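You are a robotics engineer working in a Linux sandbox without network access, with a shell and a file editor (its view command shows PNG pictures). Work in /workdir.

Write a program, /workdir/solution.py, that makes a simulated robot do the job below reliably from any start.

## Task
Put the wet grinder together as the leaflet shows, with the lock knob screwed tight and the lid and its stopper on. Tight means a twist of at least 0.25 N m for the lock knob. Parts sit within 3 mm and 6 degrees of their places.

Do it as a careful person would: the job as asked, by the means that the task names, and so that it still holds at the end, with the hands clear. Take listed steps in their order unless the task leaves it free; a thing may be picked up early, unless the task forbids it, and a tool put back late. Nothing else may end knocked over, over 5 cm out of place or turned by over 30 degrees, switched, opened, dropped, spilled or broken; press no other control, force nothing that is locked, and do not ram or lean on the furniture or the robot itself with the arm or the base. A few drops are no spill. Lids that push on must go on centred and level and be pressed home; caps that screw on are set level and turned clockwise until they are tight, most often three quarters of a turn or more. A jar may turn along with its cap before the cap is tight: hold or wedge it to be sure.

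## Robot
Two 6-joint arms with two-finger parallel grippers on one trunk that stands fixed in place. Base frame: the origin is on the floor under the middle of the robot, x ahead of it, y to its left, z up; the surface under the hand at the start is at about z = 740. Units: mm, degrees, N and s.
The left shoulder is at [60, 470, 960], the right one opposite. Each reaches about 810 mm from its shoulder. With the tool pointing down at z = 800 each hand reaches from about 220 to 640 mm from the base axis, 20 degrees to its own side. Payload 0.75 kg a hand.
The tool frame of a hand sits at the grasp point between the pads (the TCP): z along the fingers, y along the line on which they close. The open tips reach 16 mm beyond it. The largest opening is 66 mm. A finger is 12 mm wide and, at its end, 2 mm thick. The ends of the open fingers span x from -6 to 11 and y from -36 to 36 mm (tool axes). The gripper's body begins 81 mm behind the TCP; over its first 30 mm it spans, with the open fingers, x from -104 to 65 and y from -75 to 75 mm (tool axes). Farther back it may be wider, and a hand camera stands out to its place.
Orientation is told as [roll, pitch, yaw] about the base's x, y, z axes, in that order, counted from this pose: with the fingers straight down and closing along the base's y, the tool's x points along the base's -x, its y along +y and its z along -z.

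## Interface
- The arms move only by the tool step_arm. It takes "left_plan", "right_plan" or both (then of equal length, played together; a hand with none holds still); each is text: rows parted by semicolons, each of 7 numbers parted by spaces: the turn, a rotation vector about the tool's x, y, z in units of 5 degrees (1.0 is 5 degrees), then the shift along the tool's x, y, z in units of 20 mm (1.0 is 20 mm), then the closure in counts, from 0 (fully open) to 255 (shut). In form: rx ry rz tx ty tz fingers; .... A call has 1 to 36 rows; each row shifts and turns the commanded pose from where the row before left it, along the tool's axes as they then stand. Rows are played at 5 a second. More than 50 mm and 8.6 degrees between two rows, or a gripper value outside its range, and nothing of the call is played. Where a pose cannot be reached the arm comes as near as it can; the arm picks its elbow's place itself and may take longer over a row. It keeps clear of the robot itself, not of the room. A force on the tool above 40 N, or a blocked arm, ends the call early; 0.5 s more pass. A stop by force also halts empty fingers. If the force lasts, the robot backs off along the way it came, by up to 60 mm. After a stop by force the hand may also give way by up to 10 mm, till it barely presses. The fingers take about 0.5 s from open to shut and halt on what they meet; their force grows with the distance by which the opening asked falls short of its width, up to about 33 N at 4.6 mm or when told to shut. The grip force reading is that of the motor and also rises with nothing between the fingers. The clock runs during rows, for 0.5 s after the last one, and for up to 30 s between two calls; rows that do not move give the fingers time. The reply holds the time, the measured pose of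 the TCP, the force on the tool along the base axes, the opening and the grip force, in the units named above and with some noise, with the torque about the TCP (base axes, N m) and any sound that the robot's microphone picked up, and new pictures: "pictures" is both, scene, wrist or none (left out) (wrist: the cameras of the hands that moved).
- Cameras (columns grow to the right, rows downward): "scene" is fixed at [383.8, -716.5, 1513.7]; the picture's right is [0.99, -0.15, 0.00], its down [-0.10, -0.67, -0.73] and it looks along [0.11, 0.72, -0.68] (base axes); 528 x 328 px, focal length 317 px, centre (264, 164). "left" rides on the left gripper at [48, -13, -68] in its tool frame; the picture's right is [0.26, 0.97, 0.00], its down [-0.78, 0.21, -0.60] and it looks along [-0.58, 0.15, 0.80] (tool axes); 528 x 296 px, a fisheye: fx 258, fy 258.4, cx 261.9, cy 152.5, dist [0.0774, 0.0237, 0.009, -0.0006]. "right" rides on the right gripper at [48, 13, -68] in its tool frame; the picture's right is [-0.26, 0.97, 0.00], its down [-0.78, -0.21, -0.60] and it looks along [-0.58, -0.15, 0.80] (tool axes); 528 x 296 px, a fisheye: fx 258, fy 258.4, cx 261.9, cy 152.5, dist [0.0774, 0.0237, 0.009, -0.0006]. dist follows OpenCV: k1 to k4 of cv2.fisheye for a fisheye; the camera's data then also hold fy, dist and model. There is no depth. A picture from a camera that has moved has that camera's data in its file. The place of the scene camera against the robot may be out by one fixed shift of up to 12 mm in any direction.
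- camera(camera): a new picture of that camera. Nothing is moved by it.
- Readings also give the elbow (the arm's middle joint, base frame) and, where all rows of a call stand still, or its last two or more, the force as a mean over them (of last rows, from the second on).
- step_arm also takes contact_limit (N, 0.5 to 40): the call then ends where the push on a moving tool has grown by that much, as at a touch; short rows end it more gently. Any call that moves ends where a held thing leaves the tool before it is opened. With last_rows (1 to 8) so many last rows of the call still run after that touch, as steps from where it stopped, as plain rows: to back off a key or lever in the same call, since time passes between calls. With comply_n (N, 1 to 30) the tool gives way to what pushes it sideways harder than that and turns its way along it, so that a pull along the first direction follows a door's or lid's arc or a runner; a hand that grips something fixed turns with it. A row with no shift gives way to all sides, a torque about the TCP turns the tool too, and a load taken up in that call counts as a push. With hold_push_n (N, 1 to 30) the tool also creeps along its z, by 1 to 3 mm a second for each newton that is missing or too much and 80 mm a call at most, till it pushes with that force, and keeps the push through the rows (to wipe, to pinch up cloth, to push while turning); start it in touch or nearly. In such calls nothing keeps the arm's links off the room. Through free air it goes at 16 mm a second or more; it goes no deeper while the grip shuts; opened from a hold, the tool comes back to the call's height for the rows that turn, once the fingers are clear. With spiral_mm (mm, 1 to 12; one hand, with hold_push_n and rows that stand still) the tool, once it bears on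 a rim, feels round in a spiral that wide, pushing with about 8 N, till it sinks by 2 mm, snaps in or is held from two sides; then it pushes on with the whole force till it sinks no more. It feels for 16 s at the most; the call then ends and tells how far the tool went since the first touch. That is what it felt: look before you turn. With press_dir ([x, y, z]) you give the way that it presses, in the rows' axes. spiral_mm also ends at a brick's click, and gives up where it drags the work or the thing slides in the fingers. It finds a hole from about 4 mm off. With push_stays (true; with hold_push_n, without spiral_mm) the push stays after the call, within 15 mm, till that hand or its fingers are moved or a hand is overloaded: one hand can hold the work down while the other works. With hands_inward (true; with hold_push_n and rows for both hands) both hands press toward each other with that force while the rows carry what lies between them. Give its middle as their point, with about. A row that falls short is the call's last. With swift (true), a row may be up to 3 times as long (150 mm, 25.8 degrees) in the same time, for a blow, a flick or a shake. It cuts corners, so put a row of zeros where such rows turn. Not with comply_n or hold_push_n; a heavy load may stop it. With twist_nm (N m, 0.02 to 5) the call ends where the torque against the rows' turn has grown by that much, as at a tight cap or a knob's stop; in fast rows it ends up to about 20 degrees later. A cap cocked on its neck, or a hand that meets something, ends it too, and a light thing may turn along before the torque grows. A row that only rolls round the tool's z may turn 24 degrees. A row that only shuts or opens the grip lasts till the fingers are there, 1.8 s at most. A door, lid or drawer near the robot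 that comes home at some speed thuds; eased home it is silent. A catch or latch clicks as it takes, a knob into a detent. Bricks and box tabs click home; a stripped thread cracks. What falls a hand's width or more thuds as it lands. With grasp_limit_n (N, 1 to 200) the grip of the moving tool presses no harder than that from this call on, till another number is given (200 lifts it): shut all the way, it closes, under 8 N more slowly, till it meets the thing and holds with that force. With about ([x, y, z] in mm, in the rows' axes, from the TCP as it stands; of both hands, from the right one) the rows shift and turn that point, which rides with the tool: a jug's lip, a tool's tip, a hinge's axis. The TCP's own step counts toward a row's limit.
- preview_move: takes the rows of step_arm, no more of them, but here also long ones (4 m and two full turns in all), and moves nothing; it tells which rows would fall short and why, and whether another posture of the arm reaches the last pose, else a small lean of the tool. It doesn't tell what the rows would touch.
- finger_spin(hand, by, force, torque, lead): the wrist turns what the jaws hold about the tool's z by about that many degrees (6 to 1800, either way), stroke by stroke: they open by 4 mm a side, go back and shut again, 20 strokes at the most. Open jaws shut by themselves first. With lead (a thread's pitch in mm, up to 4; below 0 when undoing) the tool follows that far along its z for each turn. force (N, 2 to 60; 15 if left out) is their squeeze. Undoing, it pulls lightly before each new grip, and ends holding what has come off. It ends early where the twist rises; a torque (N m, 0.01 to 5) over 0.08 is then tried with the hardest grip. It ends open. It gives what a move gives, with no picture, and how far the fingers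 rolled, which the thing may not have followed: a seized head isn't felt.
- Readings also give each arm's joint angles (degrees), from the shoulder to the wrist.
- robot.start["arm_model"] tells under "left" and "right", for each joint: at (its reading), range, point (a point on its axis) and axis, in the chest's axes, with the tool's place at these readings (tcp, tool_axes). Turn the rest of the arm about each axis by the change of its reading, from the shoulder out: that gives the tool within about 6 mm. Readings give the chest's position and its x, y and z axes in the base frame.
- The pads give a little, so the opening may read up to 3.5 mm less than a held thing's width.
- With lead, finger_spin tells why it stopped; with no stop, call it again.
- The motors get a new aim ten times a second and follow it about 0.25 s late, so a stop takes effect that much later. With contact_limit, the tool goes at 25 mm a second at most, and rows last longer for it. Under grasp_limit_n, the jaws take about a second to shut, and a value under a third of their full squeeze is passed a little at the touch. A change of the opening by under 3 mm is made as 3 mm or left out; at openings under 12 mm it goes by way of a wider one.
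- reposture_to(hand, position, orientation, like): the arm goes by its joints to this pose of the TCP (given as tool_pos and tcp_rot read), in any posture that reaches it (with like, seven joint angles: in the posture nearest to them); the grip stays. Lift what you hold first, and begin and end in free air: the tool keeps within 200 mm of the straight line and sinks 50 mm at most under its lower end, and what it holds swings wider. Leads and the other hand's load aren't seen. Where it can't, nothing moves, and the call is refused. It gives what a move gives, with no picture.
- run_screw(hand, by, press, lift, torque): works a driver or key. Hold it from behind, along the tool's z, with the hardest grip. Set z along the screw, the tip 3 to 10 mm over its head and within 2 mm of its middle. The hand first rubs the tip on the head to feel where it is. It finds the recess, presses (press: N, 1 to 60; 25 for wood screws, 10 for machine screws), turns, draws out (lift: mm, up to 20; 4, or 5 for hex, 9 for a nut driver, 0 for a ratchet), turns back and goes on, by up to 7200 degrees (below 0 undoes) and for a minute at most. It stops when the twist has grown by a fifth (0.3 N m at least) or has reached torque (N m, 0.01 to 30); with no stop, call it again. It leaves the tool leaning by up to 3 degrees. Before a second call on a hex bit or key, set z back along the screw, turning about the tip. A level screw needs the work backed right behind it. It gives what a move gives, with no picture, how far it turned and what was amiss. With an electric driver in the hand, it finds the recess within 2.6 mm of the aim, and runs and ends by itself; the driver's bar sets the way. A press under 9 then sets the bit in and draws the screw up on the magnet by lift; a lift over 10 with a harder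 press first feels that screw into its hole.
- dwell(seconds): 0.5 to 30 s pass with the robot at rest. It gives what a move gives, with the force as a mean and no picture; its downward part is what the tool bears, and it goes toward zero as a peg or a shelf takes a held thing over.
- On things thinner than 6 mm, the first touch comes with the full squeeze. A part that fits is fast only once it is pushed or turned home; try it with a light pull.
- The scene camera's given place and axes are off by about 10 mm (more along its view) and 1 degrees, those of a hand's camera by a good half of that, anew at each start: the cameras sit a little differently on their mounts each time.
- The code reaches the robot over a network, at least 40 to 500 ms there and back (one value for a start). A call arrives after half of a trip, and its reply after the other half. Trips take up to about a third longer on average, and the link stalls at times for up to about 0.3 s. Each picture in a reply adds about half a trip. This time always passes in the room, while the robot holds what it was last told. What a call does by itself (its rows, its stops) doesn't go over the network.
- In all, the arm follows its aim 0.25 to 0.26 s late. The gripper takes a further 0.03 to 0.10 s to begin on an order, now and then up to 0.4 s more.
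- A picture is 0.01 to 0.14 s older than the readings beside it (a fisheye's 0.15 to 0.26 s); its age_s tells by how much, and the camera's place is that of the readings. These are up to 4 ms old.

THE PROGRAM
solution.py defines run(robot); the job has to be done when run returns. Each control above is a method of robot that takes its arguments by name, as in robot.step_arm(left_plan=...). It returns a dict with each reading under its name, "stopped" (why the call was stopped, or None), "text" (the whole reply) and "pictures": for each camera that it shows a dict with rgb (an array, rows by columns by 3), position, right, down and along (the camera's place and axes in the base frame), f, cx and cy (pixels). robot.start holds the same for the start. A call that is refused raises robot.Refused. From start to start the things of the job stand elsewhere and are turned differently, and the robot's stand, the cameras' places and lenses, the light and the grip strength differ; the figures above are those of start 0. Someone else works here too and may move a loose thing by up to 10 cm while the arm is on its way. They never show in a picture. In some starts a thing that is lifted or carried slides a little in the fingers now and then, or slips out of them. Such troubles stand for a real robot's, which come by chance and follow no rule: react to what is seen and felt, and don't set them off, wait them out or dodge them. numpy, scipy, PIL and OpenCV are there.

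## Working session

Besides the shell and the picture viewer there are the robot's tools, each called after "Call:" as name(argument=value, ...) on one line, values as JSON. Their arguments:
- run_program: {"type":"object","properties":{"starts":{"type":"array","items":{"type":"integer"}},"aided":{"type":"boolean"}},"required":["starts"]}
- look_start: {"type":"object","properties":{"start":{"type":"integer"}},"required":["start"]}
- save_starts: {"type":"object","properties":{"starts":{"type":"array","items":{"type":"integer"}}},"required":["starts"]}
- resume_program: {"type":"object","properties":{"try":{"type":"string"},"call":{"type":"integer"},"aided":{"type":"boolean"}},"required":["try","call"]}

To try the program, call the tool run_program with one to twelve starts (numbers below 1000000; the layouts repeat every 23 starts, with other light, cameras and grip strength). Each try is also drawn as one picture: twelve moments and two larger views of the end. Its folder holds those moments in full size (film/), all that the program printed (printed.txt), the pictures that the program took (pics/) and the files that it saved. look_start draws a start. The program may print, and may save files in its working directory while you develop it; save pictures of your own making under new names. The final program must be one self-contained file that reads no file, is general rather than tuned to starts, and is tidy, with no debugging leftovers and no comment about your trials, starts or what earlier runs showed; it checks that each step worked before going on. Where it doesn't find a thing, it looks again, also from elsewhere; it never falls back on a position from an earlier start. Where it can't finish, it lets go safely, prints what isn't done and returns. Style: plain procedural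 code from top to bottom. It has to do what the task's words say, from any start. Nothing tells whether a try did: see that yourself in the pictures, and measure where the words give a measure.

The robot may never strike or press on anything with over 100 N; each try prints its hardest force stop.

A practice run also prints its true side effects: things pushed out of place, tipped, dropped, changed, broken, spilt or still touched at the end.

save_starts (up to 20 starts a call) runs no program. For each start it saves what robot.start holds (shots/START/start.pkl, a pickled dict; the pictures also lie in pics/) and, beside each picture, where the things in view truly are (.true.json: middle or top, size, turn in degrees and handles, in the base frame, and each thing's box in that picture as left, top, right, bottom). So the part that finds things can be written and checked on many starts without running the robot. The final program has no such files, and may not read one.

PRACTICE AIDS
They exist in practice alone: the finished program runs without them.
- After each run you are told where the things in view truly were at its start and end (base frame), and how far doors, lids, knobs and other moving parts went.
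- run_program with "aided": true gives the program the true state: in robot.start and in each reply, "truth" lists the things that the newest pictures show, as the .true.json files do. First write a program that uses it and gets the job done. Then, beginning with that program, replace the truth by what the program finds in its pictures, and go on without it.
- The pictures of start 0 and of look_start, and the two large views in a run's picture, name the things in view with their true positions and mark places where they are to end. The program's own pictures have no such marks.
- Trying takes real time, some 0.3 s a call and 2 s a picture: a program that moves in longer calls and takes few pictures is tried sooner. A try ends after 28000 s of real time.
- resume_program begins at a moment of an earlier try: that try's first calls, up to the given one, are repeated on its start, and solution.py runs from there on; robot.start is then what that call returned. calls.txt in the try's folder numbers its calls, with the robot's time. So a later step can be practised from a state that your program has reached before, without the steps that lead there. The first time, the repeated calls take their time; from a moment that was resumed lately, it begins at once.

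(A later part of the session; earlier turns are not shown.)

```bash
cd /workdir; cat src/40_fitting.py src/45_finding.py
```

```text
# ---------------------------------------------------------------- colours

def hues(hand, rgb):
    """Red and blue against green as logarithms, without the camera's cast, and the brightness."""
    rgb = np.asarray(rgb, np.float32) + 6
    tint = state.arms[hand].tint
    return np.log(rgb[..., 0] / rgb[..., 1]) - tint[0], np.log(rgb[..., 2] / rgb[..., 1]) - tint[1], rgb.max(-1) - 6


def balance_colours(views):
    """Takes each camera's cast from the commonest hue of the table's wood."""
    spots = np.stack(np.meshgrid(np.arange(280, 780, 8), np.arange(-700, 700, 8), TABLE), -1).reshape(-1, 3)
    for hand in HANDS:
        seen = [(view, project(view, spots)) for view in views if view.hand == hand]
        rgb = np.concatenate([sample(view.rgb, pixels[sample(view.clear, pixels) > 0.9]) for view, pixels in seen])
        off = np.transpose(hues(hand, rgb[is_wood(rgb) & (rgb[:, 0] < 240)])[:2]) - (0.33, -0.47)
        cast = np.zeros(2)
        for width in np.geomspace(0.15, 0.06, 12):
            cast = np.average(off, 0, np.exp(-0.5 * (norm(off - cast) / width) ** 2) + 1e-12)
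        state.arms[hand].tint = state.arms[hand].tint + cast


def between(value, low, high, soft):
    return np.clip(np.minimum(value - low, high - value) / soft + 0.5, 0, 1)


def likeness(colour, hand, rgb):
    """From 0 to 1: how well pixels suit a named colour."""
    red, blue, light = hues(hand, rgb)
    if colour == "red":
        return between(red + 1.2 * np.minimum(blue, 0), 0.32, 9, 0.2) * between(blue, -0.3, 0.7, 0.15)
    if colour == "orange":
        return between(red - 0.5 * blue, 0.78, 9, 0.15) * between(blue, -9, -0.4, 0.2) * between(light, 90, 999, 30)
    if colour == "teal":
        return between(red, -9, -0.35, 0.2) * between(blue, -0.45, 0.12, 0.1)
    if colour == "mat":
        return between(blue - red, 0.22, 9, 0.12) * between(blue, 0.08, 9, 0.06)
    if colour == "wood":
        return between(red, 0.1, 0.62, 0.06) * between(blue, -0.9, -0.17, 0.08) * between(light, 45, 999, 10)
    plain = between(red, -0.1, 0.19, 0.08) * between(blue, -0.33, 0.08, 0.08)
    if colour == "cream":
        return plain * between(light, 110, 999, 50)
    if colour == "black":
        gloss = np.clip(70 - light, 0, 40) / 80
        return between(light, -99, 85, 40) * between(red, -0.35, 0.3 + gloss, 0.15) * between(blue, -0.45 - gloss, 0.3, 0.15)
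    return plain


# ---------------------------------------------------------------- fitting shapes to pictures

def surroundings(view, without=()):
    """What may hide things in a picture: the parts, the fingers and the other arm."""
    poses = dict(state.poses)
    poses.update({name: true_tool(hand, view.hands[hand][0]) @ grasp for hand, (name, grasp) in view.held.items()})
    things = [(shape_of(name), pose) for name, pose in poses.items() if name not in without]
    for hand, (q, opening) in view.hands.items():
        if hand != view.hand or "jaws" not in without:
            things += arm_things(hand, q, opening)[2 if hand == view.hand else 0:]
    return things


def unhidden(things, points, eye):
    """Which points have a free line of sight to the eye."""
    way, length = unit(eye - points), norm(eye - points)
    gone, free, active = np.full(len(points), 1.5), np.ones(len(points), bool), np.arange(len(points))
    middle, spread = points.mean(0), norm(points - points.mean(0)).max()
    line = np.linspace(middle, eye, 12)
    things = [(s, pose) for s, pose in things if norm(line - apply(pose, s.middle)).min() < s.radius + spread + 20]
    while len(active):
        away = distance(things, points[active] + way[active] * gone[active, None], 60.0)
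        free[active[away < -0.3]] = False
        gone[active] += np.maximum(away, 0.8 + 0.04 * gone[active])
        active = active[free[active] & (gone[active] < length[active] - 10)]
    return free


def visible_edges(shape, pose, view, things):
    """Points on the outlines and creases that a picture shows, with the way outward from each in the picture."""
    eye = view.pose[:3, 3]
    facing = (shape.normals * (apply(inv(pose), eye) - shape.points)[:, None]).sum(-1) > 0
    outline = facing[:, 0] != facing[:, 1]
    index = np.flatnonzero((outline | (facing[:, 0] & shape.sharp)) & (shape.colours != "clear"))
    index = index[in_picture(view, project(view, apply(pose, shape.points[index])), 4)]
    if len(index):
        index = index[unhidden(things + [(shape, pose)], apply(pose, shape.points[index] + 0.3 * shape.normals[index].sum(1)), eye)]
    points = apply(pose, shape.points[index])
    pixels = project(view, points)
    along = (project(view, points + 0.1 * shape.steps[index] @ pose[:3, :3].T) - pixels) * 10
    across = unit(along) @ [[0, -1], [1, 0]]
    bulge = project(view, points + 0.1 * shape.normals[index].sum(1) @ pose[:3, :3].T) - pixels
    across *= np.where((bulge * across).sum(1) < 0, -1, 1)[:, None]
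    return SimpleNamespace(points=points, pixels=pixels, across=across, outline=outline[index], colours=shape.colours[index],
                           weights=np.minimum(norm(along), 5) / 5 * np.where(outline[index], 1, 0.6))


def edge_peaks(view, edges, offsets):
    """How strongly the picture shows an edge of the right colour at each offset across each point."""
    along = edges.across @ [[0, -1], [1, 0]]
    places = edges.pixels[:, None] + edges.across[:, None] * offsets[:, None]
    image = view.rgb.astype(np.float32)
    rgb = np.mean([sample(image, places + k * along[:, None]) for k in (-2, -1, 0, 1, 2)], 0)
    change = np.roll(rgb, -2, 1) - np.roll(rgb, 2, 1)
    grey = change.mean(-1)
    slope = np.hypot(grey * np.where(edges.colours == "stone", 0.12, 1)[:, None], 1.2 * norm(change - grey[..., None]))
    peaks = (slope > np.roll(slope, 1, 1)) & (slope >= np.roll(slope, -1, 1)) & in_picture(view, places)
    peaks[:, :4] = peaks[:, -4:] = False
    rival = cv2.dilate(slope.astype(np.float32), np.ones((1, 11), np.uint8))
    strength = peaks * slope ** 2 / (slope ** 2 + 100) * slope / (rival + 1e-6)
    for colour in set(edges.colours) - {"any"}:
        rows = edges.colours == colour
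        suits = likeness(colour, view.hand, rgb[rows])
        inner, outer = np.roll(suits, 4, 1), np.roll(suits, -4, 1)
        strength[rows] *= 0.1 + 0.9 * np.where(edges.outline[rows, None], inner * (1 - 0.5 * outer), np.minimum(inner, outer))
    return strength.astype(np.float32)


def spread_peaks(peaks, width):
    """Gives each peak a bell of this width in samples."""
    reach = int(2.5 * width) + 1
    padded = np.pad(peaks, ((0, 0), (reach, reach)))
    return np.max([padded[:, reach + k:reach + k + peaks.shape[1]] * np.float32(np.exp(-0.5 * (k / width) ** 2))
                   for k in range(-reach, reach + 1)], 0)


def nudge(pose, centre, change):
    """Shifts a pose and turns it about a point, both along the outer axes."""
    return frame(centre) @ twist(change) @ frame(-centre) @ pose


def fit(name, pose, views, spread, carrier=None, rounds=3, pivot=None):
    """Fits a part's pose to pictures, starting within about spread (3 shifts, 3 turns) of it.

    With a carrier, the pose is taken in that hand's tool frame. Returns the pose and the share of its edges found.
    """
    shape, spread = shape_of(name), np.array(spread, float) + 1e-6
    frames = [true_tool(carrier, view.hands[carrier][0]) if carrier else np.eye(4) for view in views]
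    things = [surroundings(view, [name]) for view in views]
    random, total, share = np.random.default_rng(0), np.zeros(6), 0.0
    for stage in range(rounds):
        search = spread * (1, 0.35, 0.1, 0.1)[stage]
        centre = apply(pose, shape.middle if pivot is None else pivot)
        slopes, found = [], []
        for view, outer, others in zip(views, frames, things):
            edges = visible_edges(shape, outer @ pose, view, others)
            if len(edges.points) > 3:
                moved = [apply(outer @ nudge(np.eye(4), centre, step) @ inv(outer), edges.points) for step in np.eye(6) * 0.01]
                slopes.append(((project(view, np.array(moved)) - edges.pixels) * edges.across).sum(-1).T * 100)
                found.append((view, edges))
        if not found:
            return pose, 0.0
        slopes, weights = np.concatenate(slopes), np.concatenate([edges.weights for _, edges in found])
        reach = int(np.clip(2.2 * np.percentile(norm(slopes * search), 80) + 5, 6, 45))
        offsets = np.arange(-reach, reach + 0.1, 0.5)
        peaks = np.concatenate([edge_peaks(view, edges, offsets) for view, edges in found])
        rows, change = np.arange(len(peaks)), np.zeros(6)
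        few = rows[::len(rows) // 500 + 1]
        for scale, count in ((1, 1500), (0.4, 400), (0.15, 300))[min(stage, 2):]:
            bells = spread_peaks(peaks[few], max(2.0, 0.7 * scale * np.median(norm(slopes * spread))))
            tries = change + np.r_[np.zeros((1, 6)), random.normal(size=(count, 6))] * spread * scale
            columns = (2 * (tries @ slopes[few].T + reach) + 0.5).clip(0, len(offsets) - 1).astype(int)
            score = bells[np.arange(len(few)), columns] @ weights[few] / weights[few].sum()
            change = tries[np.argmax(score - 0.004 * (((total + tries) / spread) ** 2).sum(1))]
        for width in (1.5, 1.2, 1.0, 0.8, 0.8, 0.8):
            pull = peaks * np.exp(-0.5 * ((offsets - (slopes @ change)[:, None]) / width) ** 2)
            target = pull @ offsets / (pull.sum(1) + 1e-9)
            weighted = slopes.T * weights * pull.max(1) * 0.3
            change = np.linalg.solve(weighted @ slopes + np.diag(spread ** -2), weighted @ target - total / spread ** 2)
        pose, total = nudge(pose, centre, change), total + change
        share = float(pull.max(1) @ weights / (weights.sum() + 3))
    return pose, share


# ---------------------------------------------------------------- finding things

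STEP = 4.0
GRID = np.stack(np.meshgrid(np.arange(120, 900, STEP), np.arange(-620, 760, STEP), indexing="ij"), -1)
SIGNS = {  # colour, height at which it is sought, turns to try, how far off a guess may be, share of a clear find
    "board": ("mat", 6, range(-30, 31, 5), 6, 0.1), "mat": ("mat", 6, range(-15, 16, 3), 8, 0.1),
    "leaflet": ("cream", 12, range(-20, 21, 4), 12, 0.35), "base": ("red", 126, range(0, 90, 15), 10, 0.37),
    "drum": ("stone", 23, [0], 10, 0.45), "lid": ("red", 87, [0], 5, 0.33),
    "roller": ("stone", 40, range(0, 360, 30), 6, 0.37), "wiper": ("teal", 55, range(0, 360, 10), 6, 0.42),
    "holder": ("cream", 45, range(0, 90, 22), 6, 0.37), "plate": ("cream", 10, [0], 4, 0.48),
    "stopper": ("red", 19, [0], 4, 0.45), "knob": ("black", 19, range(0, 60, 20), 4, 0.45),
    "ring": ("orange", 11, [0], 4, 0.45),
}
LYING = {"knob": [ry(44) @ rz(30)]}


def support(points):
    """Height of the table or of the mat under each point."""
    height = np.full(len(points), TABLE)
    for name in ("board", "mat"):
        if name in state.poses:
            local = apply(inv(state.poses[name]), points)[:, :2]
            height[(np.abs(local) < shape_of(name).points[:, :2].max(0)).all(1)] = MAT
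    return height


def set_down(name, pose):
    """The pose shifted up or down till the part rests on the table or a mat."""
    skin = apply(pose, shape_of(name).skin)
    return shift(z=(support(skin) - skin[:, 2]).max()) @ pose


def votes(colour, height, views):
    """For each spot of the grid at this height: the share of the pictures that show the colour rather than the table."""
    points = np.dstack([GRID, np.full(GRID.shape[:2], TABLE + height)]).astype(np.float32)
    yes, seen = np.zeros(GRID.shape[:2], np.float32), np.zeros(GRID.shape[:2], np.float32)
    for view in views:
        smooth, pixels = cv2.GaussianBlur(view.rgb, (0, 0), 0.8), project(view, points)
        suits = likeness(colour, view.hand, smooth)
        if colour == "stone":
            grain = np.abs(np.log((view.rgb[..., 1] + 20.0) / (cv2.GaussianBlur(view.rgb[..., 1], (0, 0), 2) + 20.0)))
            suits = suits * between(cv2.medianBlur(grain.astype(np.float32), 5), 0.035, 9, 0.03)
        against = sum(likeness(other, view.hand, smooth) for other in ("wood", "mat") if other != colour)
        weight = sample(view.clear, pixels) * np.minimum(1, 300 / norm(points - view.pose[:3, 3])) ** 2
        yes += weight * sample((suits - 0.5 * against).astype(np.float32), pixels)
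        seen += weight
    return yes / (seen + 0.3)


def guesses(name, views, lying, count):
    """Likely poses: where the colour's votes match the part's cross-section."""
    colour, height, turns = SIGNS[kind_of(name)][:3]
    shape = shape_of(name)
    lying = shift(z=-apply(lying, shape.skin)[:, 2].min()) @ lying
    top = apply(lying, shape.skin)[:, 2].max()
    if angle(lying[:3, 2], UP) > 20:
        height, turns = 4 + top / 2, range(0, 360, 20)
    tally = votes(colour, height, views)
    others = standing((name, "board", "mat"))
    spots = np.c_[GRID.reshape(-1, 2), np.full(GRID.size // 2, TABLE + height)]
    tally[(distance(others, spots).reshape(tally.shape) < 2) & (tally > 0)] = 0
    tally[GRID[..., 0] < state.table_edge] = -0.3
    if colour == "mat":
        tally[(GRID[..., 1] > 100) != (name == "mat")] = -0.3
    elif "leaflet" in state.poses:
        tally[apply(inv(state.poses["leaflet"]), spots)[:, 0].reshape(tally.shape) > -10] *= 0.3
    half = int((shape.radius + norm(shape.middle[:2]) + 20) / STEP)
    offsets = (np.stack(np.mgrid[-half:half + 1, -half:half + 1], -1) * STEP).reshape(-1, 2)
    scores = []
    for turn in turns:
        away = np.min([local_distance(shape, apply(inv(rz(turn) @ lying), np.c_[offsets, np.full(len(offsets), z)]))
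                       for z in (height - 8, height - 4, height)], 0).reshape(2 * half + 1, -1)
        platter = (norm(offsets).reshape(away.shape) < 78) & (name == "base")
        inside, halo = (away < 2) & ~platter, (away > 8) & (away < 20) | platter
        scores.append(cv2.filter2D(tally, -1, inside / inside.sum() - 0.8 * halo / halo.sum(), borderType=cv2.BORDER_REPLICATE))
    scores, places = np.array(scores), []
    while len(places) < count and scores.max() > 0.08:
        gap = norm(GRID - GRID.reshape(-1, 2)[scores.max(0).argmax()])
        nearby = np.where(gap < 1.6 * norm(shape.middle[:2]) + 12, scores, -1)
        places.append([])
        while len(places[-1]) < 4 and nearby.max() > 0.5 * scores.max():
            k, i, j = np.unravel_index(nearby.argmax(), nearby.shape)
            places[-1].append(shift(*GRID[i, j], TABLE) @ rz(turns[k]) @ lying)
            nearby[np.abs(wrap(np.array(turns) - turns[k])) < 18] = -1
        scores[:, gap < 0.8 * shape.radius] = 0
    return places


def best_views(name, pose, views, count):
    """The nearest pictures that show a good part of a thing."""
    points = apply(pose, shape_of(name).skin[::9])
    worth = [sample(view.clear, project(view, points)).mean() / (norm(points - view.pose[:3, 3]).mean() + 50) for view in views]
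    return [views[k] for k in np.argsort(worth)[::-1][:count] if worth[k] > 0]


def restings(name, pose):
    """The ways a part may rest at a place: level, or leaning on a mat's edge."""
    if name in ("board", "mat", "leaflet", "base"):
        return [pose]
    skin = apply(pose, shape_of(name).skin)
    raised = support(skin) > TABLE
    if raised.all() or not raised.any() or kind_of(name) in ("drum", "lid", "wiper"):
        return [set_down(name, pose)]
    uphill = rz(heading(skin[raised].mean(0) - skin[~raised].mean(0)))
    steepest = min(45, 1000 / shape_of(name).radius)
    return [set_down(name, nudge(pose, skin.mean(0), np.r_[0, 0, 0, -tilt * uphill[:3, 1]])) for tilt in np.linspace(0, steepest, 4)]


def looseness(name, pose, reach):
    """How far a fit may go from a guess at a resting part."""
    edge = np.ptp(support(apply(pose, shape_of(name).skin))) > 0 and name not in ("board", "mat", "base")
    edge = edge or angle(pose[:3, 2], UP) > 5
    tilt = min(1.5 * reach, 300 / shape_of(name).radius) if edge else 0.4
    spin = 0 if len(SIGNS[kind_of(name)][2]) == 1 else min(2 * reach, 500 / shape_of(name).radius)
    return reach, reach, 2 if edge else 0.7, tilt, tilt, spin


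def search(name, views):
    """The pose of a thing on the table that suits the pictures best, with the share of its edges found."""
    reach, clear = SIGNS[kind_of(name)][3:]
    places = [place for lying in [np.eye(4)] + LYING.get(kind_of(name), []) for place in guesses(name, views, lying, 3)]
    best = (np.eye(4), 0.0)
    for widening in (1, 2):
        for place in places:
            if best[1] < clear:
                near = best_views(name, place[0], views, 5)
                results = [fit(name, pose, near, looseness(name, pose, widening * reach), rounds=2)
                           for guess in place for pose in restings(name, guess)]
                pose, share = max(results, key=lambda result: result[1])
                if share > 0.6 * best[1]:
                    best = max(best, refine(name, pose, best_views(name, pose, views, 9), reach / 2), key=lambda result: result[1])
    return best


def refine(name, pose, views, reach):
    """Fits a resting part again, also turned in the ways that look nearly the same."""
    pose, share = fit(name, pose, views, looseness(name, pose, reach))
    if name == "holder" and share < SIGNS[name][4]:
        pose = max((fit(name, pose @ rz(turn), views[:5], looseness(name, pose, 5)) for turn in (0, 22, 45, 68)), key=lambda result: result[1])[0]
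    twin = {"holder": rz(90), "roller": rz(180), "wiper": shift(78) @ rz(180)}.get(kind_of(name))
    if twin is None:
        return pose, share
    return max((fit(name, pose @ turn, views, looseness(name, pose, 1.5), rounds=2) for turn in (np.eye(4), twin)), key=lambda result: result[1])


def table_edge(views):
    """How far ahead the table begins: where the wood's share rises most."""
    wood = np.mean(votes("wood", 0, views)[:50] > 0.2, 1)
    return GRID[np.argmax(wood[4:] - wood[:-4]) + 2, 0, 0]
```

```bash
cd /workdir; cat src/50_planning.py src/55_travel.py
```

```text
# ---------------------------------------------------------------- planning

ALL_ROUND = range(0, 360, 20)
GRIPS = {  # point pinched, directions of lean, width, lowest height for the fingertips, angles of lean, cost
    "post": [((0, 0, 156), (-20, 0, 20), 15, 146, (30, 40, 50, 60), 0)],
    "drum": [((0, 0, 54), ALL_ROUND, 26, 30, (20, 25), 0)],
    "lid": [((0, 0, 80), ALL_ROUND, 48.4, 72.5, range(-10, 41, 10), 0)],
    "stopper": [((0, 0, 23), ALL_ROUND, 18, 16.5, range(-30, 51, 10), 0)],
    "plate": [((0, 0, 11.5), ALL_ROUND, 28, 6.7, range(-30, 51, 10), 0)],
    "ring": [((0, 0, 7), ALL_ROUND, 23.8, 1.7, range(-40, 61, 10), 0)],
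    "knob": [((0, 0, 16), ALL_ROUND, 38.5, 8, range(-50, 61, 10), 0)],
    "holder": [(apply(rz(turn), (27, 0, 56)), (turn, turn + 180), 28.4, 30, range(-40, 51, 10), 0) for turn in range(0, 360, 90)],
    "roller": [((0, 0, 23), (90, 270), 50, 14, range(-40, 41, 10), 0)],
    "wiper": [((u, 0, 62), (0, 180), 5, 0, range(-45, 46, 15), u / 30) for u in (28, 40)]
             + [((66, 0, z), (90 + 90 * side,), 5, 0, side * np.arange(30, 91, 15), 1) for z in (36, 48, 60) for side in (-1, 1)],
}
ROUND = ("drum", "lid", "stopper", "plate", "ring", "knob")
HOVER = 50.0
NEAREST = 160.0


def other(hand):
    return RIGHT if hand == LEFT else LEFT


def standing(without=()):
    return [(shape_of(name), pose) for name, pose in state.poses.items() if name not in without]


def carried(hand, q):
    """The arm's bodies and the part that it holds."""
    things = arm_things(hand, q, state.arms[hand].opening)
    if hand in state.held:
        name, grasp = state.held[hand]
        things.append((shape_of(name), true_tool(hand, q) @ grasp))
    return things


def obstacles(hand):
    """What the arm must keep clear of: the things on the table, the other arm and what that holds."""
    return standing() + carried(other(hand), state.arms[other(hand)].q)


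def gap(moving, things, reach=30.0):
    """The least distance between the moving (shape, pose) bodies and the things or the table."""
    points = np.concatenate([apply(pose, shape.skin) for shape, pose in moving])
    low, high = points.min(0), points.max(0)
    middles = [apply(pose, shape.middle) for shape, pose in things]
    near = [thing for thing, middle in zip(things, middles) if norm(middle - middle.clip(low, high)) < thing[0].radius + reach]
    return min(distance(near, points, reach).min(), low[2] - TABLE)


def hand_things(tool, opening):
    return [(state.shapes["palm"], tool)] + [(state.shapes["finger"], pose) for pose in finger_poses(tool, opening)]


def grips_of(name):
    """The ways to hold a part: the tool's pose in the part's frame before and after closing, the width, and a cost."""
    kind = kind_of(name)
    if kind not in state.grips:
        state.grips[kind] = []
        for point, azimuths, width, lowest, leans, cost in GRIPS[kind]:
            for azimuth, lean, skew in product(azimuths, leans, (0, -15, 15) if kind == "holder" else (0,)):
                beyond = (point[2] - lowest - 5.2 * abs(np.sin(np.radians(lean)))) / max(np.cos(np.radians(lean)), 0.1)
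                pinch = shift(-0.5 if kind == "knob" else -3.2, 0, min(beyond, 5 if skew else 10) - 16)
                tool, closed = (pointing(point, azimuth + turn, lean) @ pinch for turn in (skew, 0))
                skin = np.concatenate([apply(pose, shape.skin) for shape, pose in hand_things(tool, width + 6 + abs(skew) / 3)])
                if local_distance(shape_of(name), skin).min() > 0.5:
                    extra = (lean / (90 if kind in ("wiper", "post") else 30)) ** 2 + abs(skew) / 2
                    state.grips[kind].append(SimpleNamespace(tool=tool, closed=closed, width=width, cost=cost + extra))
    return state.grips[kind]


def strain(hand, tools):
    """How awkward each tool pose is for the arm; infinite where it cannot be reached."""
    q = joints_for(hand, tools)
    cost = (np.maximum(0, 68 - q[..., 2]) / 22) ** 2 + (q[..., 3] / 60) ** 2 + ((q[..., 4] - 70) / 70) ** 2 + (q[..., 5] / 140) ** 4
    wrist = tools[..., 0, 3] - HAND_LENGTH * tools[..., 0, 2]
    return np.where((slack(q) > 1) & (wrist > NEAREST + 10), cost + np.maximum(0, 1.5 - slack(q) / 5) ** 2, np.inf)


def raised(poses, height):
    return poses + (shift(z=height) - np.eye(4))


def grip_costs(hand, name, poses, rise):
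    """Cost of each grip at each pose of a part, if the arm can also raise it from there."""
    grips = grips_of(name)
    tools = np.array(poses)[:, None] @ np.array([grip.tool for grip in grips])
    low, high = strain(hand, tools), strain(hand, raised(tools, rise))
    if name == "knob" and hand == LEFT:
        low[:, [angle(grip.tool[:3, 2], -UP) > 1 for grip in grips]] = np.inf
    return np.where(np.abs(joints_for(hand, tools) - joints_for(hand, raised(tools, rise))).max(-1) < 60,
                    (low + high) / 2 + [grip.cost for grip in grips], np.inf)


def crowding(hand, tool, width, things, rise):
    """Cost for coming close to things on the way down to a tool pose, and the opening to come with."""
    for spare, cost in ((24, 0), (14, 0.7), (8, 2)):
        opening = min(width + spare, FULL_OPENING)
        bodies = [arm_things(hand, joints_for(hand, raised(tool, z)), opening) for z in (0, 0.4 * rise, rise)]
        body = min(gap(arm[:2], things, 20) for arm in bodies)
        if body < 6:
            break
        tips = gap(bodies[0][2:], things, 6)
        higher = min(gap([(shape, raised(pose, z)) for shape, pose in bodies[0][2:]], things, 6) for z in (5, 0.4 * rise, rise))
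        if tips > 0.5 and higher > 2.5:
            return cost + ((20 - body) / 8) ** 2 + ((6 - higher) / 2.5) ** 2, opening
    return np.inf, FULL_OPENING


def twins_of(name, pose):
    """Poses in which a part is the same as in this one."""
    kind = kind_of(name)
    turns = ALL_ROUND if kind in ROUND else (0, 180) if kind == "holder" else (0,)
    return [pose @ rx(turn) for turn in (-12, 0, 12)] if kind == "roller" else [pose @ rz(turn) for turn in turns]


def plan_carry(hand, name, start, goals, rise, tries=60):
    """The best grip for taking a part from start to one of the goals, with its cost, or None."""
    things, grips = standing([name]), grips_of(name)
    costs = grip_costs(hand, name, [start], HOVER) + grip_costs(hand, name, goals, rise)
    best, known = None, {}
    for k, g in zip(*np.unravel_index(np.argsort(costs, None), costs.shape)):
        if not costs[k, g] < (best.cost if best else np.inf) or tries <= 0:
            break
        if g not in known:
            known[g], tries = crowding(hand, start @ grips[g].tool, grips[g].width, things, HOVER), tries - 1
        if costs[k, g] + known[g][0] < (best.cost if best else np.inf):
            at_goal, tries = crowding(hand, goals[k] @ grips[g].tool, grips[g].width, things, rise), tries - 1
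            cost = costs[k, g] + known[g][0] + at_goal[0]
            if cost < (best.cost if best else np.inf):
                best = SimpleNamespace(cost=cost, grip=grips[g], goal=goals[k], opening=known[g][1], release=at_goal[1])
    return best


def free_spots(name):
    """Level, free places on the table between the arms, the handiest first."""
    shape, things = shape_of(name), standing((name, "board", "mat"))
    foot = {"roller": 38, "holder": 40, "plate": 36, "stopper": 26}.get(kind_of(name), 19)
    spots = []
    for x in np.arange(state.table_edge + foot + 12, 520, 12):
        for y in np.arange(-200, 200, 12):
            heights = support(np.c_[circle(foot, 16) + (x, y), np.zeros(16)])
            room = distance(things, np.array([[x, y, heights[0] + z] for z in (10, 40, 70)]), 150).min() - shape.radius
            far = [norm((x, y) - SHOULDER[hand][:2]) for hand in HANDS]
            if np.ptp(heights) == 0 and room > 10 and max(far) < 690:
                spots.append(((np.maximum(0, np.array(far) - 520) ** 2).sum() / 60 ** 2 + (max(0, 70 - room) / 30) ** 2, x, y))
    chosen = []
    for _, x, y in sorted(spots):
        if all(np.hypot(x - u, y - v) > 22 for u, v in chosen):
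            chosen.append((x, y))
    return chosen


def plan_relay(name, goals, rise):
    """A place where the right hand can put a part down and the left hand can take it on to a goal."""
    turns = {"roller": range(0, 360, 20), "holder": range(0, 180, 15)}.get(kind_of(name), (0,))
    start = state.poses[name]
    onward, fetch = grip_costs(LEFT, name, goals, rise).min(0), grip_costs(RIGHT, name, [start], HOVER)
    places = [set_down(name, shift(x, y) @ rz(turn)) for x, y in free_spots(name)[:14] for turn in turns]
    bounds = [(onward + grip_costs(LEFT, name, [place], HOVER)).min() + (fetch + grip_costs(RIGHT, name, twins_of(name, place), HOVER)).min()
              for place in places]
    best, tried = None, 0
    for k in np.argsort(bounds):
        if not bounds[k] < (best.total - 1 if best else np.inf) or (best and tried > 12):
            break
        tried += 1
        second = plan_carry(LEFT, name, places[k], goals, rise, 14)
        first = second and plan_carry(RIGHT, name, start, twins_of(name, places[k]), HOVER, 30)
        if first and first.cost + second.cost < (best.total if best else np.inf):
            best, first.total = first, first.cost + second.cost
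    return best


def handy_grips(hand, name, poses, rise, count):
    """The best few grips for a part at one of the poses."""
    things, grips, found = standing([name]), grips_of(name), {}
    costs = grip_costs(hand, name, poses, rise)
    for k, g in zip(*np.unravel_index(np.argsort(costs, None)[:90], costs.shape)):
        if np.isfinite(costs[k, g]) and g not in found and len(found) < count:
            cost, opening = crowding(hand, poses[k] @ grips[g].tool, grips[g].width, things, rise)
            if np.isfinite(cost):
                found[g] = SimpleNamespace(cost=costs[k, g] + cost, grip=grips[g], goal=poses[k], opening=opening, release=opening)
    return list(found.values())


def hands_apart(give, take, width):
    """The least gap between two hands on one part, as the one comes and the other leaves."""
    wide, backs = min(width + 22, FULL_OPENING), [shift(z=-back) for back in (0, 20, 45)]
    cases = [(hand_things(give @ back, wide), hand_things(take, width)) for back in backs]
    cases += [(hand_things(take @ back, wide), hand_things(give, width)) for back in backs]
    return min(distance(still, np.concatenate([apply(pose, shape.skin) for shape, pose in moving])).min() for moving, still in cases)


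def meeting_place(name, give, take):
    """The cost and the pose of a part at which both arms can hold it by these tool poses."""
    turns = np.array([rz(yaw) @ ry(pitch) @ rx(roll) for yaw in range(0, 360, 20) for pitch in (-30, 0, 30) for roll in range(-60, 61, 30)])
    poses = np.concatenate([shift(x, y, z) @ turns for x in (300, 380) for y in (-110, -30) for z in (940, 1040)])
    costs = sum(strain(hand, poses @ tool @ shift(z=-back)) for hand, tool in ((RIGHT, give), (LEFT, take)) for back in (0, HOVER)) / 2
    costs += (angle(poses[:, :3, 2], UP) / 50) ** 2
    things = standing([name])
    for k in np.argsort(costs)[:40]:
        if np.isfinite(costs[k]):
            right, left = ([arm_things(hand, joints_for(hand, poses[k] @ tool @ shift(z=-back)), FULL_OPENING) for back in (0, HOVER)]
                           for hand, tool in ((RIGHT, give), (LEFT, take)))
            if min([gap(arm, things, 40) for arm in right + left] + [gap(right[0][:1], left[0], 40), gap(left[0][:1], right[0], 40)]) > 35:
                return costs[k], poses[k]
    return np.inf, None


def plan_handover(name, gives, goals, rise):
    """Of the right hand's grips, the one from which the left can best take a part on to a goal, and where they meet."""
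    twins = [rx(turn) for turn in range(-120, 121, 30)] if kind_of(name) == "roller" else [np.eye(4)]
    pairs = []
    for give, take, twin in product(gives, handy_grips(LEFT, name, goals, rise, 20), twins):
        if 55 < angle(give.grip.tool[:3, 2], (twin @ take.grip.tool)[:3, 2]) < 150:
            pairs.append((give.cost + take.cost, give, take, twin))
    best, tried = None, 0
    for cost, give, take, twin in sorted(pairs, key=lambda pair: pair[0]):
        if best and (tried > 25 or cost > best.cost):
            break
        apart = hands_apart(give.grip.tool, twin @ take.grip.tool, take.grip.width)
        if apart > 5:
            more, place = meeting_place(name, give.grip.tool, twin @ take.grip.tool)
            cost, tried = cost + more + (max(0, 15 - apart) / 4) ** 2, tried + 1
            if cost < (best.cost if best else np.inf):
                best = SimpleNamespace(cost=cost, give=give, take=take, twin=twin, place=place)
    return best


def plan_drag():
    """How far to draw the base toward the left arm, which cannot reach over the post from above where it stands."""
    base, shape = state.poses["base"], shape_of("base")
    outline = apply(base, np.r_[shape.skin, shape.skin[shape.skin[:, 2] < 14] * (1, 1, 0.3)])
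    things = standing(("base", "post"))
    free, choices = distance(things, outline).min(), []
    for slant in range(-40, 21, 5):
        for length in range(0, 240, 6):
            step = -length * line_of_sight(bearing(LEFT, base[:3, 3]) - slant, 0)
            if distance(things, outline + step).min() < min(9, free - 0.5) or base[0, 3] + step[0] < state.table_edge + 140:
                break
            far = norm((base[:3, 3] + step - SHOULDER[LEFT])[:2])
            choices.append(((max(0, far - 490) / 15) ** 2 + (slant / 20) ** 2 + length / 40, step))
    return min(choices, key=lambda choice: choice[0], default=(0, np.zeros(3)))[1]


# ---------------------------------------------------------------- travelling and looking

MARGIN = 25.0
LEVERS = np.array([10.0, 11.0, 8.0, 4.0, 4.0, 2.0])


def room(hand, q, things):
    """How far the arm is from the things, the trunk and the bounds of its work space."""
    moving = carried(hand, q)
    x, y, z = np.array([apply(moving[1][1], (0, 0, depth)) for depth in (0, -HAND_LENGTH)]).T
    return min(gap(moving, things), x.min() - NEAREST + MARGIN, 780 - np.abs(y).max(), 1500 - z.max())


def righted(hand, q, allowed):
    """Joint angles changed so that a heavy part, which would swing in the fingers, leans no more than allowed."""
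    if not state.arms[hand].load:
        return q
    tool = true_tool(hand, q)
    axis = (tool @ state.held[hand][1])[:3, 2]
    return joints_for(hand, nudge(tool, tool[:3, 3], np.r_[0, 0, 0, unit(np.cross(axis, UP)) * max(0, angle(axis, UP) - allowed)]))


def way_between(hand, a, b):
    """Joint angles along the straight way from a to b."""
    allowed = max(angle((true_tool(hand, q) @ state.held[hand][1])[:3, 2], UP) for q in (a, b)) + 2 if hand in state.held else 0
    return np.array([righted(hand, q, allowed) for q in np.linspace(a, b, int(norm((b - a) * LEVERS) / 20) + 2)])


def passable(hand, a, b, things, ends, widening):
    """Whether the way between two sets of joint angles keeps its margin, which may shrink toward tight ends."""
    way = way_between(hand, a, b)
    if slack(way).min() < min(0, slack(a), slack(b)) - 0.1 or np.abs(np.diff(way, axis=0)).max() > 15:
        return False
    if not all(can_lift(hand, q) for q in way[np.maximum.accumulate(way[:, 1]) - way[:, 1] > 1.5] if state.arms[hand].load):
        return False
    for k in np.argsort(np.arange(len(way)) * 0.618 % 1)[::-1]:
        needed = min([MARGIN] + [free - 1.5 + widening * norm((way[k] - end) * LEVERS) for end, free in ends])
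        if room(hand, way[k], things) < needed:
            return False
    return True


def route(hand, goal, widening):
    """Corners of a free way to these joint angles, or None."""
    start, things = state.arms[hand].q, obstacles(hand)
    ends = [(start, max(room(hand, start, things), -3)), (goal, room(hand, goal, things))]
    if ends[1][1] < 1:
        return None
    if passable(hand, start, goal, things, ends, widening):
        return [start, goal]
    random, nodes = np.random.default_rng(1), []
    for q in (start, goal):
        tool = true_tool(hand, q)
        nodes += [joints_for(hand, pose) for z in (30, 70, 130) for pose in (raised(tool, z), tool @ shift(z=-z))]
        nodes += [q - (0, up, out, 0, 0, 0) for up, out in ((8, 0), (20, 0), (35, 0), (20, -15), (40, -30))]
    for share in random.uniform(0, 1, 90):
        nodes.append(start + share * (goal - start) + random.normal((0, -18, 5, 0, 0, 0), (15, 14, 18, 12, 15, 15)))
    nodes = [righted(hand, q, 1) for q in nodes]
    nodes = [start, goal] + [q for q in nodes if slack(q) > 1 and room(hand, q, things) > min(MARGIN, ends[0][1], ends[1][1])]
    lengths, checked = norm((np.array(nodes)[:, None] - nodes) * LEVERS) + 40, set()
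    while len(checked) < 150:
        before = dijkstra(lengths, indices=1, return_predecessors=True)[1]
        if before[0] < 0:
            break
        chain = [0]
        while chain[-1] != 1:
            chain.append(before[chain[-1]])
        for a, b in zip(chain, chain[1:]):
            if (a, b) not in checked:
                checked.add((a, b))
                if not passable(hand, nodes[a], nodes[b], things, ends, widening):
                    lengths[a, b] = lengths[b, a] = np.inf
                    break
        else:
            return [nodes[k] for k in chain]
    return None


def travel(hand, pose, pace=1.0):
    """Takes the tool to a pose by a free way."""
    arm, goal = state.arms[hand], joints_for(hand, pose)
    if slack(goal) < 0:
        raise Trouble("the %s arm cannot reach there" % hand)
    steady(hand)
    corners = route(hand, goal, 0.08) or route(hand, goal, 0.01)
    if not corners:
        raise Trouble("no free way for the %s arm" % hand)
    way = np.concatenate([way_between(hand, a, b) for a, b in zip(corners, corners[1:])])
    reply = follow(hand, timed(hand, way, pace * (0.6 if arm.load else 1)))
    if reply["stopped"] or np.abs(arm.q - goal).max() > 6:
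        relax(hand)
        raise Trouble("the %s arm was stopped on its way" % hand)


def park(hand):
    place = (300, -SENSE[hand] * 400, 1080)
    travel(hand, pointing(place, bearing(hand, place), 5))


def pictures(*hands):
    """New pictures from the cameras of these hands, at rest."""
    reply = play({hand: [state.arms[hand].aim] * 2 for hand in hands}, pictures="wrist")
    return [make_view(hand, reply["pictures"][hand]) for hand in hands]


def viewpoint(hand, points, direction, away, things=None):
    """A tool pose from which the camera sees the points, from about so far away and about along a direction."""
    things, middle = obstacles(hand) if things is None else things, np.mean(points, 0)
    eye, sight = lens(hand)[:3, 3], unit((-0.42, -0.12 * SENSE[hand], 0.9))
    turns = np.array([pointing(middle, bearing(hand, middle) + azimuth, lean, spin) for azimuth in range(-90, 91, 15)
                      for lean in range(0, 106, 15) for spin in range(-150, 151, 30)])
    scales = np.array([1.0, 1.25, 1.6, 2.1])
    tools = np.concatenate([turns @ frame(-eye - away * scale * sight) for scale in scales])
    costs = 0.5 * strain(hand, tools) + np.repeat(3 * (scales - 1), len(turns))
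    costs += (angle(tools[:, :3, :3] @ sight, direction) / 20) ** 2 + norm((joints_for(hand, tools) - state.arms[hand].q) * LEVERS) / 1500
    best, looked = (np.inf, None), 0
    for k in np.argsort(costs)[:600]:
        if not costs[k] < best[0] or looked > 40:
            break
        if room(hand, joints_for(hand, tools[k]), things) > MARGIN:
            hidden, looked = 1 - unhidden(things, points, apply(tools[k], eye)).mean(), looked + 1
            best = min(best, (costs[k] + 12 * hidden, tools[k]), key=lambda choice: choice[0])
    if best[1] is None:
        raise Trouble("no place for the %s camera to look from" % hand)
    return best[1]


def line_of_sight(azimuth, dip):
    return (rz(azimuth) @ ry(dip))[:3, 0]


def look(hand, points, direction, away):
    travel(hand, viewpoint(hand, np.reshape(points, (-1, 3)), direction, away))
    return pictures(hand)[0]
```

```bash
cd /workdir; cat src/60_survey.py src/65_handling.py
```

```text
# ---------------------------------------------------------------- surveying the table

SURVEY = {  # place of the tool, direction of its lean from the arm's own, lean, spin
    LEFT: [((300, 330, 1090), 0, 5, 0), ((330, 520, 980), -10, 10, 60), ((330, 540, 940), 30, 25, 140),
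           ((480, 440, 1000), 35, 20, 70), ((520, 440, 960), -35, 35, -20), ((620, 380, 960), -30, 50, -110),
           ((450, 400, 1000), 0, 0, -160), ((380, 330, 1060), -40, 25, -130), ((420, 200, 1090), 20, 10, -60),
           ((480, 180, 1080), 30, 45, 10), ((440, 60, 1080), -10, 35, 60), ((330, 190, 1090), 0, 5, 20),
           ((300, 300, 1030), -10, 10, 30)],
    RIGHT: [((300, -330, 1050), 0, 5, 0), ((330, -520, 960), 10, 10, -60), ((330, -500, 920), -30, 25, -140),
            ((480, -420, 960), -35, 20, -70), ((520, -420, 920), 35, 35, 20), ((620, -340, 940), 30, 50, 110),
            ((450, -350, 960), 0, 0, 160), ((380, -300, 1000), 40, 25, 130), ((520, -240, 1040), -20, 10, 60),
            ((620, -220, 1020), -10, 45, -10), ((440, -220, 1030), 10, 25, -60), ((320, -240, 980), 10, 5, -50),
            ((290, -110, 990), 0, 10, 70)],
}
THINGS = ("board", "mat", "leaflet", "base", "drum", "lid", "roller 1", "roller 2", "wiper 1", "wiper 2", "holder",
          "plate", "stopper", "knob", "ring")


def survey():
    """Takes pictures of the table with both hands, from above all that stands on it."""
    views = []
    for stations in zip(*SURVEY.values()):
        paths = {}
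        for hand, (place, azimuth, lean, spin) in zip(SURVEY, stations):
            goal = joints_for(hand, pointing(place, bearing(hand, place) + azimuth, lean, spin))
            paths[hand] = timed(hand, [state.arms[hand].aim, goal])
        count = max(map(len, paths.values()))
        if play({hand: path + path[-1:] * (count - len(path)) for hand, path in paths.items()})["stopped"]:
            raise Trouble("an arm was stopped while looking round")
        views += pictures(*HANDS)
    return views


def turn_to_vents(pose, views):
    """The base's pose turned so that its x axis, along which the post's flat lies, runs through the vents."""
    y, z = np.meshgrid(np.arange(-26, 27, 2.0), np.arange(28, 82.0))
    patch, evidence = np.dstack([np.full_like(y, 122), y, z]), np.zeros(2)
    for quarter in range(4):
        face = apply(pose @ rz(90 * quarter), patch)
        for view in views:
            way, pixels = view.pose[:3, 3] - face[27, 13], project(view, face)
            sharpness = unit(way) @ (pose @ rz(90 * quarter))[:3, 0] * view.focal[0] / norm(way)
            if sharpness > 0.35 and sample(view.clear, pixels).min() > 0.9:
                rows = sample(view.rgb.astype(np.float32), pixels).mean(1)
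                light = np.log(rows.sum(1) + 30)
                ripple = np.std((light - np.convolve(light, np.ones(9) / 9, "same"))[5:-5])
                red = np.percentile(likeness("red", view.hand, rows), 70)
                evidence[quarter % 2] += sharpness ** 2 * np.clip(red * ripple / 0.03 - 1, -1, 1)
    return pose if evidence[0] > evidence[1] else pose @ rz(90)


def note(name, pose):
    state.poses[name] = pose
    if name == "base":
        state.poses.update({"post": pose}, **{part: pose @ seat for part, seat in state.mounted.items()})
    if name == "leaflet":
        state.poses["leaflet 2"], state.poses["leaflet 3"] = pose @ shift(y=-200), pose @ shift(y=200)


def nearer_hand(point):
    return LEFT if point[1] > 0 else RIGHT


def look_around(point, away, turn=0):
    """Pictures of a place from three sides."""
    hand = nearer_hand(point)
    spots = np.c_[circle(60, 8), np.zeros(8)] + point
    return [look(hand, spots, line_of_sight(bearing(hand, point) + turn + azimuth, 60), away) for azimuth in (-100, 20, 140)]


def find(name, views):
    """Finds a thing in the pictures; where they leave a doubt it looks closer, and then all over the table."""
    places = [(x, y, TABLE + 30) for y in (-250, 0, 400) for x in (380, 620)]
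    state.poses.pop(name, None)
    for attempt in range(5):
        pose, share = search(name, views)
        if share > SIGNS[kind_of(name)][4] - 0.04 * (attempt + 1):
            return note(name, turn_to_vents(pose, views) if name == "base" else pose)
        if attempt % 2 == 0 and share > 0.15:
            views = views + look_around(apply(pose, shape_of(name).middle), 150 + shape_of(name).radius, 40 * attempt)
        else:
            views = [view for place in places for view in look_around(np.array(place), 280, 40 * attempt)]
    raise Trouble("the %s was not found" % name)


def take_stock():
    """Calibrates both arms and their cameras, and finds everything on the table."""
    views = survey()
    calibrate(views)
    balance_colours(views)
    find_jaws(views)
    state.table_edge = table_edge(views)
    doubtful = []
    for name in THINGS:
        pose, share = search(name, views)
        if share > 0:
            note(name, turn_to_vents(pose, views) if name == "base" else pose)
        if share < SIGNS[kind_of(name)][4] - 0.04 and name not in ("board", "mat", "leaflet"):
            doubtful.append(name)
    for name in doubtful:
        find(name, views)


# ---------------------------------------------------------------- picking up and putting down

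WEIGHTS = {"drum": 14.0, "roller": 4.7, "lid": 1.0}


def move(hand, goal, pace=0.5):
    """A straight move that is not meant to touch anything."""
    reply = glide(hand, goal, pace)
    if reply["stopped"]:
        raise Trouble("the %s arm was stopped: %s" % (hand, reply["stopped"]))


def lose(name, reason):
    """Gives up a part's known pose, keeping only where to look for it."""
    state.lost[name] = state.poses.pop(name)[:3, 3]
    raise Trouble(reason)


def confirm(hand, name):
    """Fits a resting part to a new picture; if it is not where it was, its place is forgotten."""
    pose, share = fit(name, state.poses[name], pictures(hand), looseness(name, state.poses[name], 4))
    if share < 0.4 * SIGNS[kind_of(name)][4]:
        lose(name, "the %s is not where it was" % name)
    note(name, pose)


def measure_grasp(hand, views):
    """Fits the held part's pose in the hand."""
    name, grasp = state.held[hand]
    grasp, share = fit(name, grasp, views, (3, 1, 3, 2, 5, 2), hand, pivot=inv(grasp)[:3, 3])
    state.held[hand] = name, grasp
    return share


def close_on(hand, name, grip):
    """Shuts the fingers and checks by their opening that they have the part."""
    set_grip(hand, SHUT, grasp_limit_n=10 if name == "ring" else 200)
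    hold_still(hand, 4)
    if not -5 < state.arms[hand].opening - grip.width < 4:
        open_to(hand, grip.width + 14)
        raise Trouble("the %s hand did not get hold of the %s" % (hand, name))


def take_as_held(hand, name, pose, grip):
    """Notes a part as held; the closing fingers have centred it between them."""
    slip = inv(pose @ grip.tool) @ tool_pose(hand)
    state.held[hand] = name, shift(-slip[0, 3], 0, -slip[2, 3]) @ inv(grip.closed)
    set_load(hand, WEIGHTS.get(kind_of(name), 0.0))


def pick_up(hand, name, plan):
    set_grip(hand, OPEN)
    travel(hand, raised(state.poses[name] @ plan.grip.tool, HOVER))
    confirm(hand, name)
    state.arms[hand].grip = closure_for(plan.opening)
    move(hand, raised(state.poses[name] @ plan.grip.tool, 20))
    confirm(hand, name)
    goal = state.poses[name] @ plan.grip.tool
    settle(hand, raised(goal, 20), tolerance=(1.5, 1.5, 5), tries=3)
    descend(hand, goal, step=5, tolerance=1.0)
    settle(hand, goal, tolerance=(1.2, 1.2, 1), tries=4)
    close_on(hand, name, plan.grip)
    take_as_held(hand, name, state.poses.pop(name), plan.grip)
    move(hand, raised(tool_pose(hand), HOVER), 0.3)
    measure_grasp(hand, pictures(hand))


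def let_go(hand, opening, rise):
    """Takes the part's weight off the arm, opens the fingers and raises them off the part."""
    name, grasp = state.held.pop(hand)
    state.poses[name] = tool_pose(hand) @ grasp
    set_load(hand, 0.0)
    open_to(hand, opening)
    move(hand, raised(tool_pose(hand), rise), 0.4)


def put_down(hand, place, opening):
    """Stands the held part on the table."""
    name = state.held[hand][0]
    travel(hand, raised(place @ inv(state.held[hand][1]), HOVER))
    measure_grasp(hand, pictures(hand))
    goal = place @ inv(state.held[hand][1])
    move(hand, raised(goal, 14))
    descend(hand, raised(goal, -5), step=3, push=3, tolerance=2)
    let_go(hand, opening, HOVER)
    state.poses[name] = set_down(name, frame(state.poses[name][:3, 3], place[:3, :3]))


def hand_over(name, plan):
    """The right hand holds its part out, and the left hand takes it."""
    travel(RIGHT, plan.place @ inv(state.held[RIGHT][1]))
    measure_grasp(RIGHT, pictures(RIGHT))
    part, grip = tool_pose(RIGHT) @ state.held[RIGHT][1] @ plan.twin, plan.take.grip
    set_grip(LEFT, OPEN)
    travel(LEFT, part @ grip.tool @ shift(z=-HOVER))
    for back in (22, 0):
        part, share = fit(name, part, pictures(LEFT), (2.5, 2.5, 2.5, 1, 1, 1))
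        if share < 0.15:
            raise Trouble("the left camera does not see the %s in the right hand" % name)
        state.arms[LEFT].grip = closure_for(grip.width + 20)
        move(LEFT, part @ grip.tool @ shift(z=-back), 0.3)
    settle(LEFT, part @ grip.tool, tolerance=(1, 1, 1))
    close_on(LEFT, name, grip)
    take_as_held(LEFT, name, part, grip)
    del state.held[RIGHT]
    set_load(RIGHT, 0.0)
    relax(LEFT)
    open_to(RIGHT, grip.width + 20)
    move(RIGHT, tool_pose(RIGHT) @ shift(z=-HOVER), 0.4)
    measure_grasp(LEFT, pictures(LEFT))


def locate_base():
    """Fits the base to pictures that the free hands take from both sides."""
    base, views = state.poses["base"], []
    for hand, azimuth in product([hand for hand in HANDS if hand not in state.held], (-25, 35)):
        sight = line_of_sight(bearing(hand, base[:3, 3]) + azimuth, 35)
        views.append(look(hand, apply(base, [(0, 0, z) for z in (140, 180, 220)]) - 20 * sight, sight, 240))
    pose, share = fit("base", base, views, (5, 5, 0.7, 0.3, 0.3, 9))
    if share < 0.45:
        for name in ["post", *state.mounted]:
            state.poses.pop(name)
        try:
            find("base", views)
            pose = state.poses["base"]
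        finally:
            note("base", base)
        if state.mounted:
            pose = min((pose @ rz(turn) for turn in range(0, 360, 90)), key=lambda turned: angle(turned[:3, 0], base[:3, 0]))
    note("base", pose)
    pose = fit("base", pose, views, (2, 2, 0.7, 0.3, 0.3, 2))[0]
    note("base", fit("post", pose, views, (1.5, 1.5, 0.7, 0.2, 0.2, 0))[0])
    state.lost.pop("base", None)


def draw_base(step):
    """Slides the base by its post, low down so that it cannot tip."""
    base, arm = state.poses["base"], state.arms[LEFT]
    turned_base = frame(base[:3, 3]) @ rz(heading(-step))
    plan = plan_carry(LEFT, "post", turned_base, [frame(step) @ turned_base], 10)
    if plan is None:
        raise Trouble("no way to take hold of the post")
    grip = turned_base @ plan.grip.tool
    set_grip(LEFT, OPEN)
    travel(LEFT, grip @ shift(z=-70))
    seen, share = fit("post", base, pictures(LEFT), (4, 4, 0.7, 0.2, 0.2, 0))
    if share < 0.2:
        raise Trouble("the base is not where it was")
    grip = frame(seen[:3, 3] - base[:3, 3]) @ grip
    move(LEFT, grip)
    settle(LEFT, grip, tolerance=(1.5, 1.5, 2), tries=3)
    close_on(LEFT, "post", plan.grip)
    for _ in range(int(norm(step) / 5) + 20):
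        gone = (tool_pose(LEFT) - grip)[:3, 3] @ unit(step)
        if gone > norm(step) - 3:
            break
        change = joints_for(LEFT, frame(unit(step) * min(gone + 12, norm(step))) @ grip) - arm.q
        if play({LEFT: timed_again(LEFT, np.linspace(arm.aim, arm.aim + 0.8 * change, 3)[1:])})["stopped"]:
            break
    note("base", frame((tool_pose(LEFT) - grip)[:3, 3] * (1, 1, 0)) @ seen)
    open_to(LEFT, FULL_OPENING)
    move(LEFT, tool_pose(LEFT) @ shift(z=-70))


def bring_base_near():
    """Draws the base into the left arm's reach; it may turn as it slides, so this goes by short pulls."""
    for attempt in range(6):
        locate_base()
        step = plan_drag()
        if norm(step) < 20 or attempt == 5:
            return
        park(RIGHT)
        draw_base(step / np.ceil(norm(step) / 100))
```

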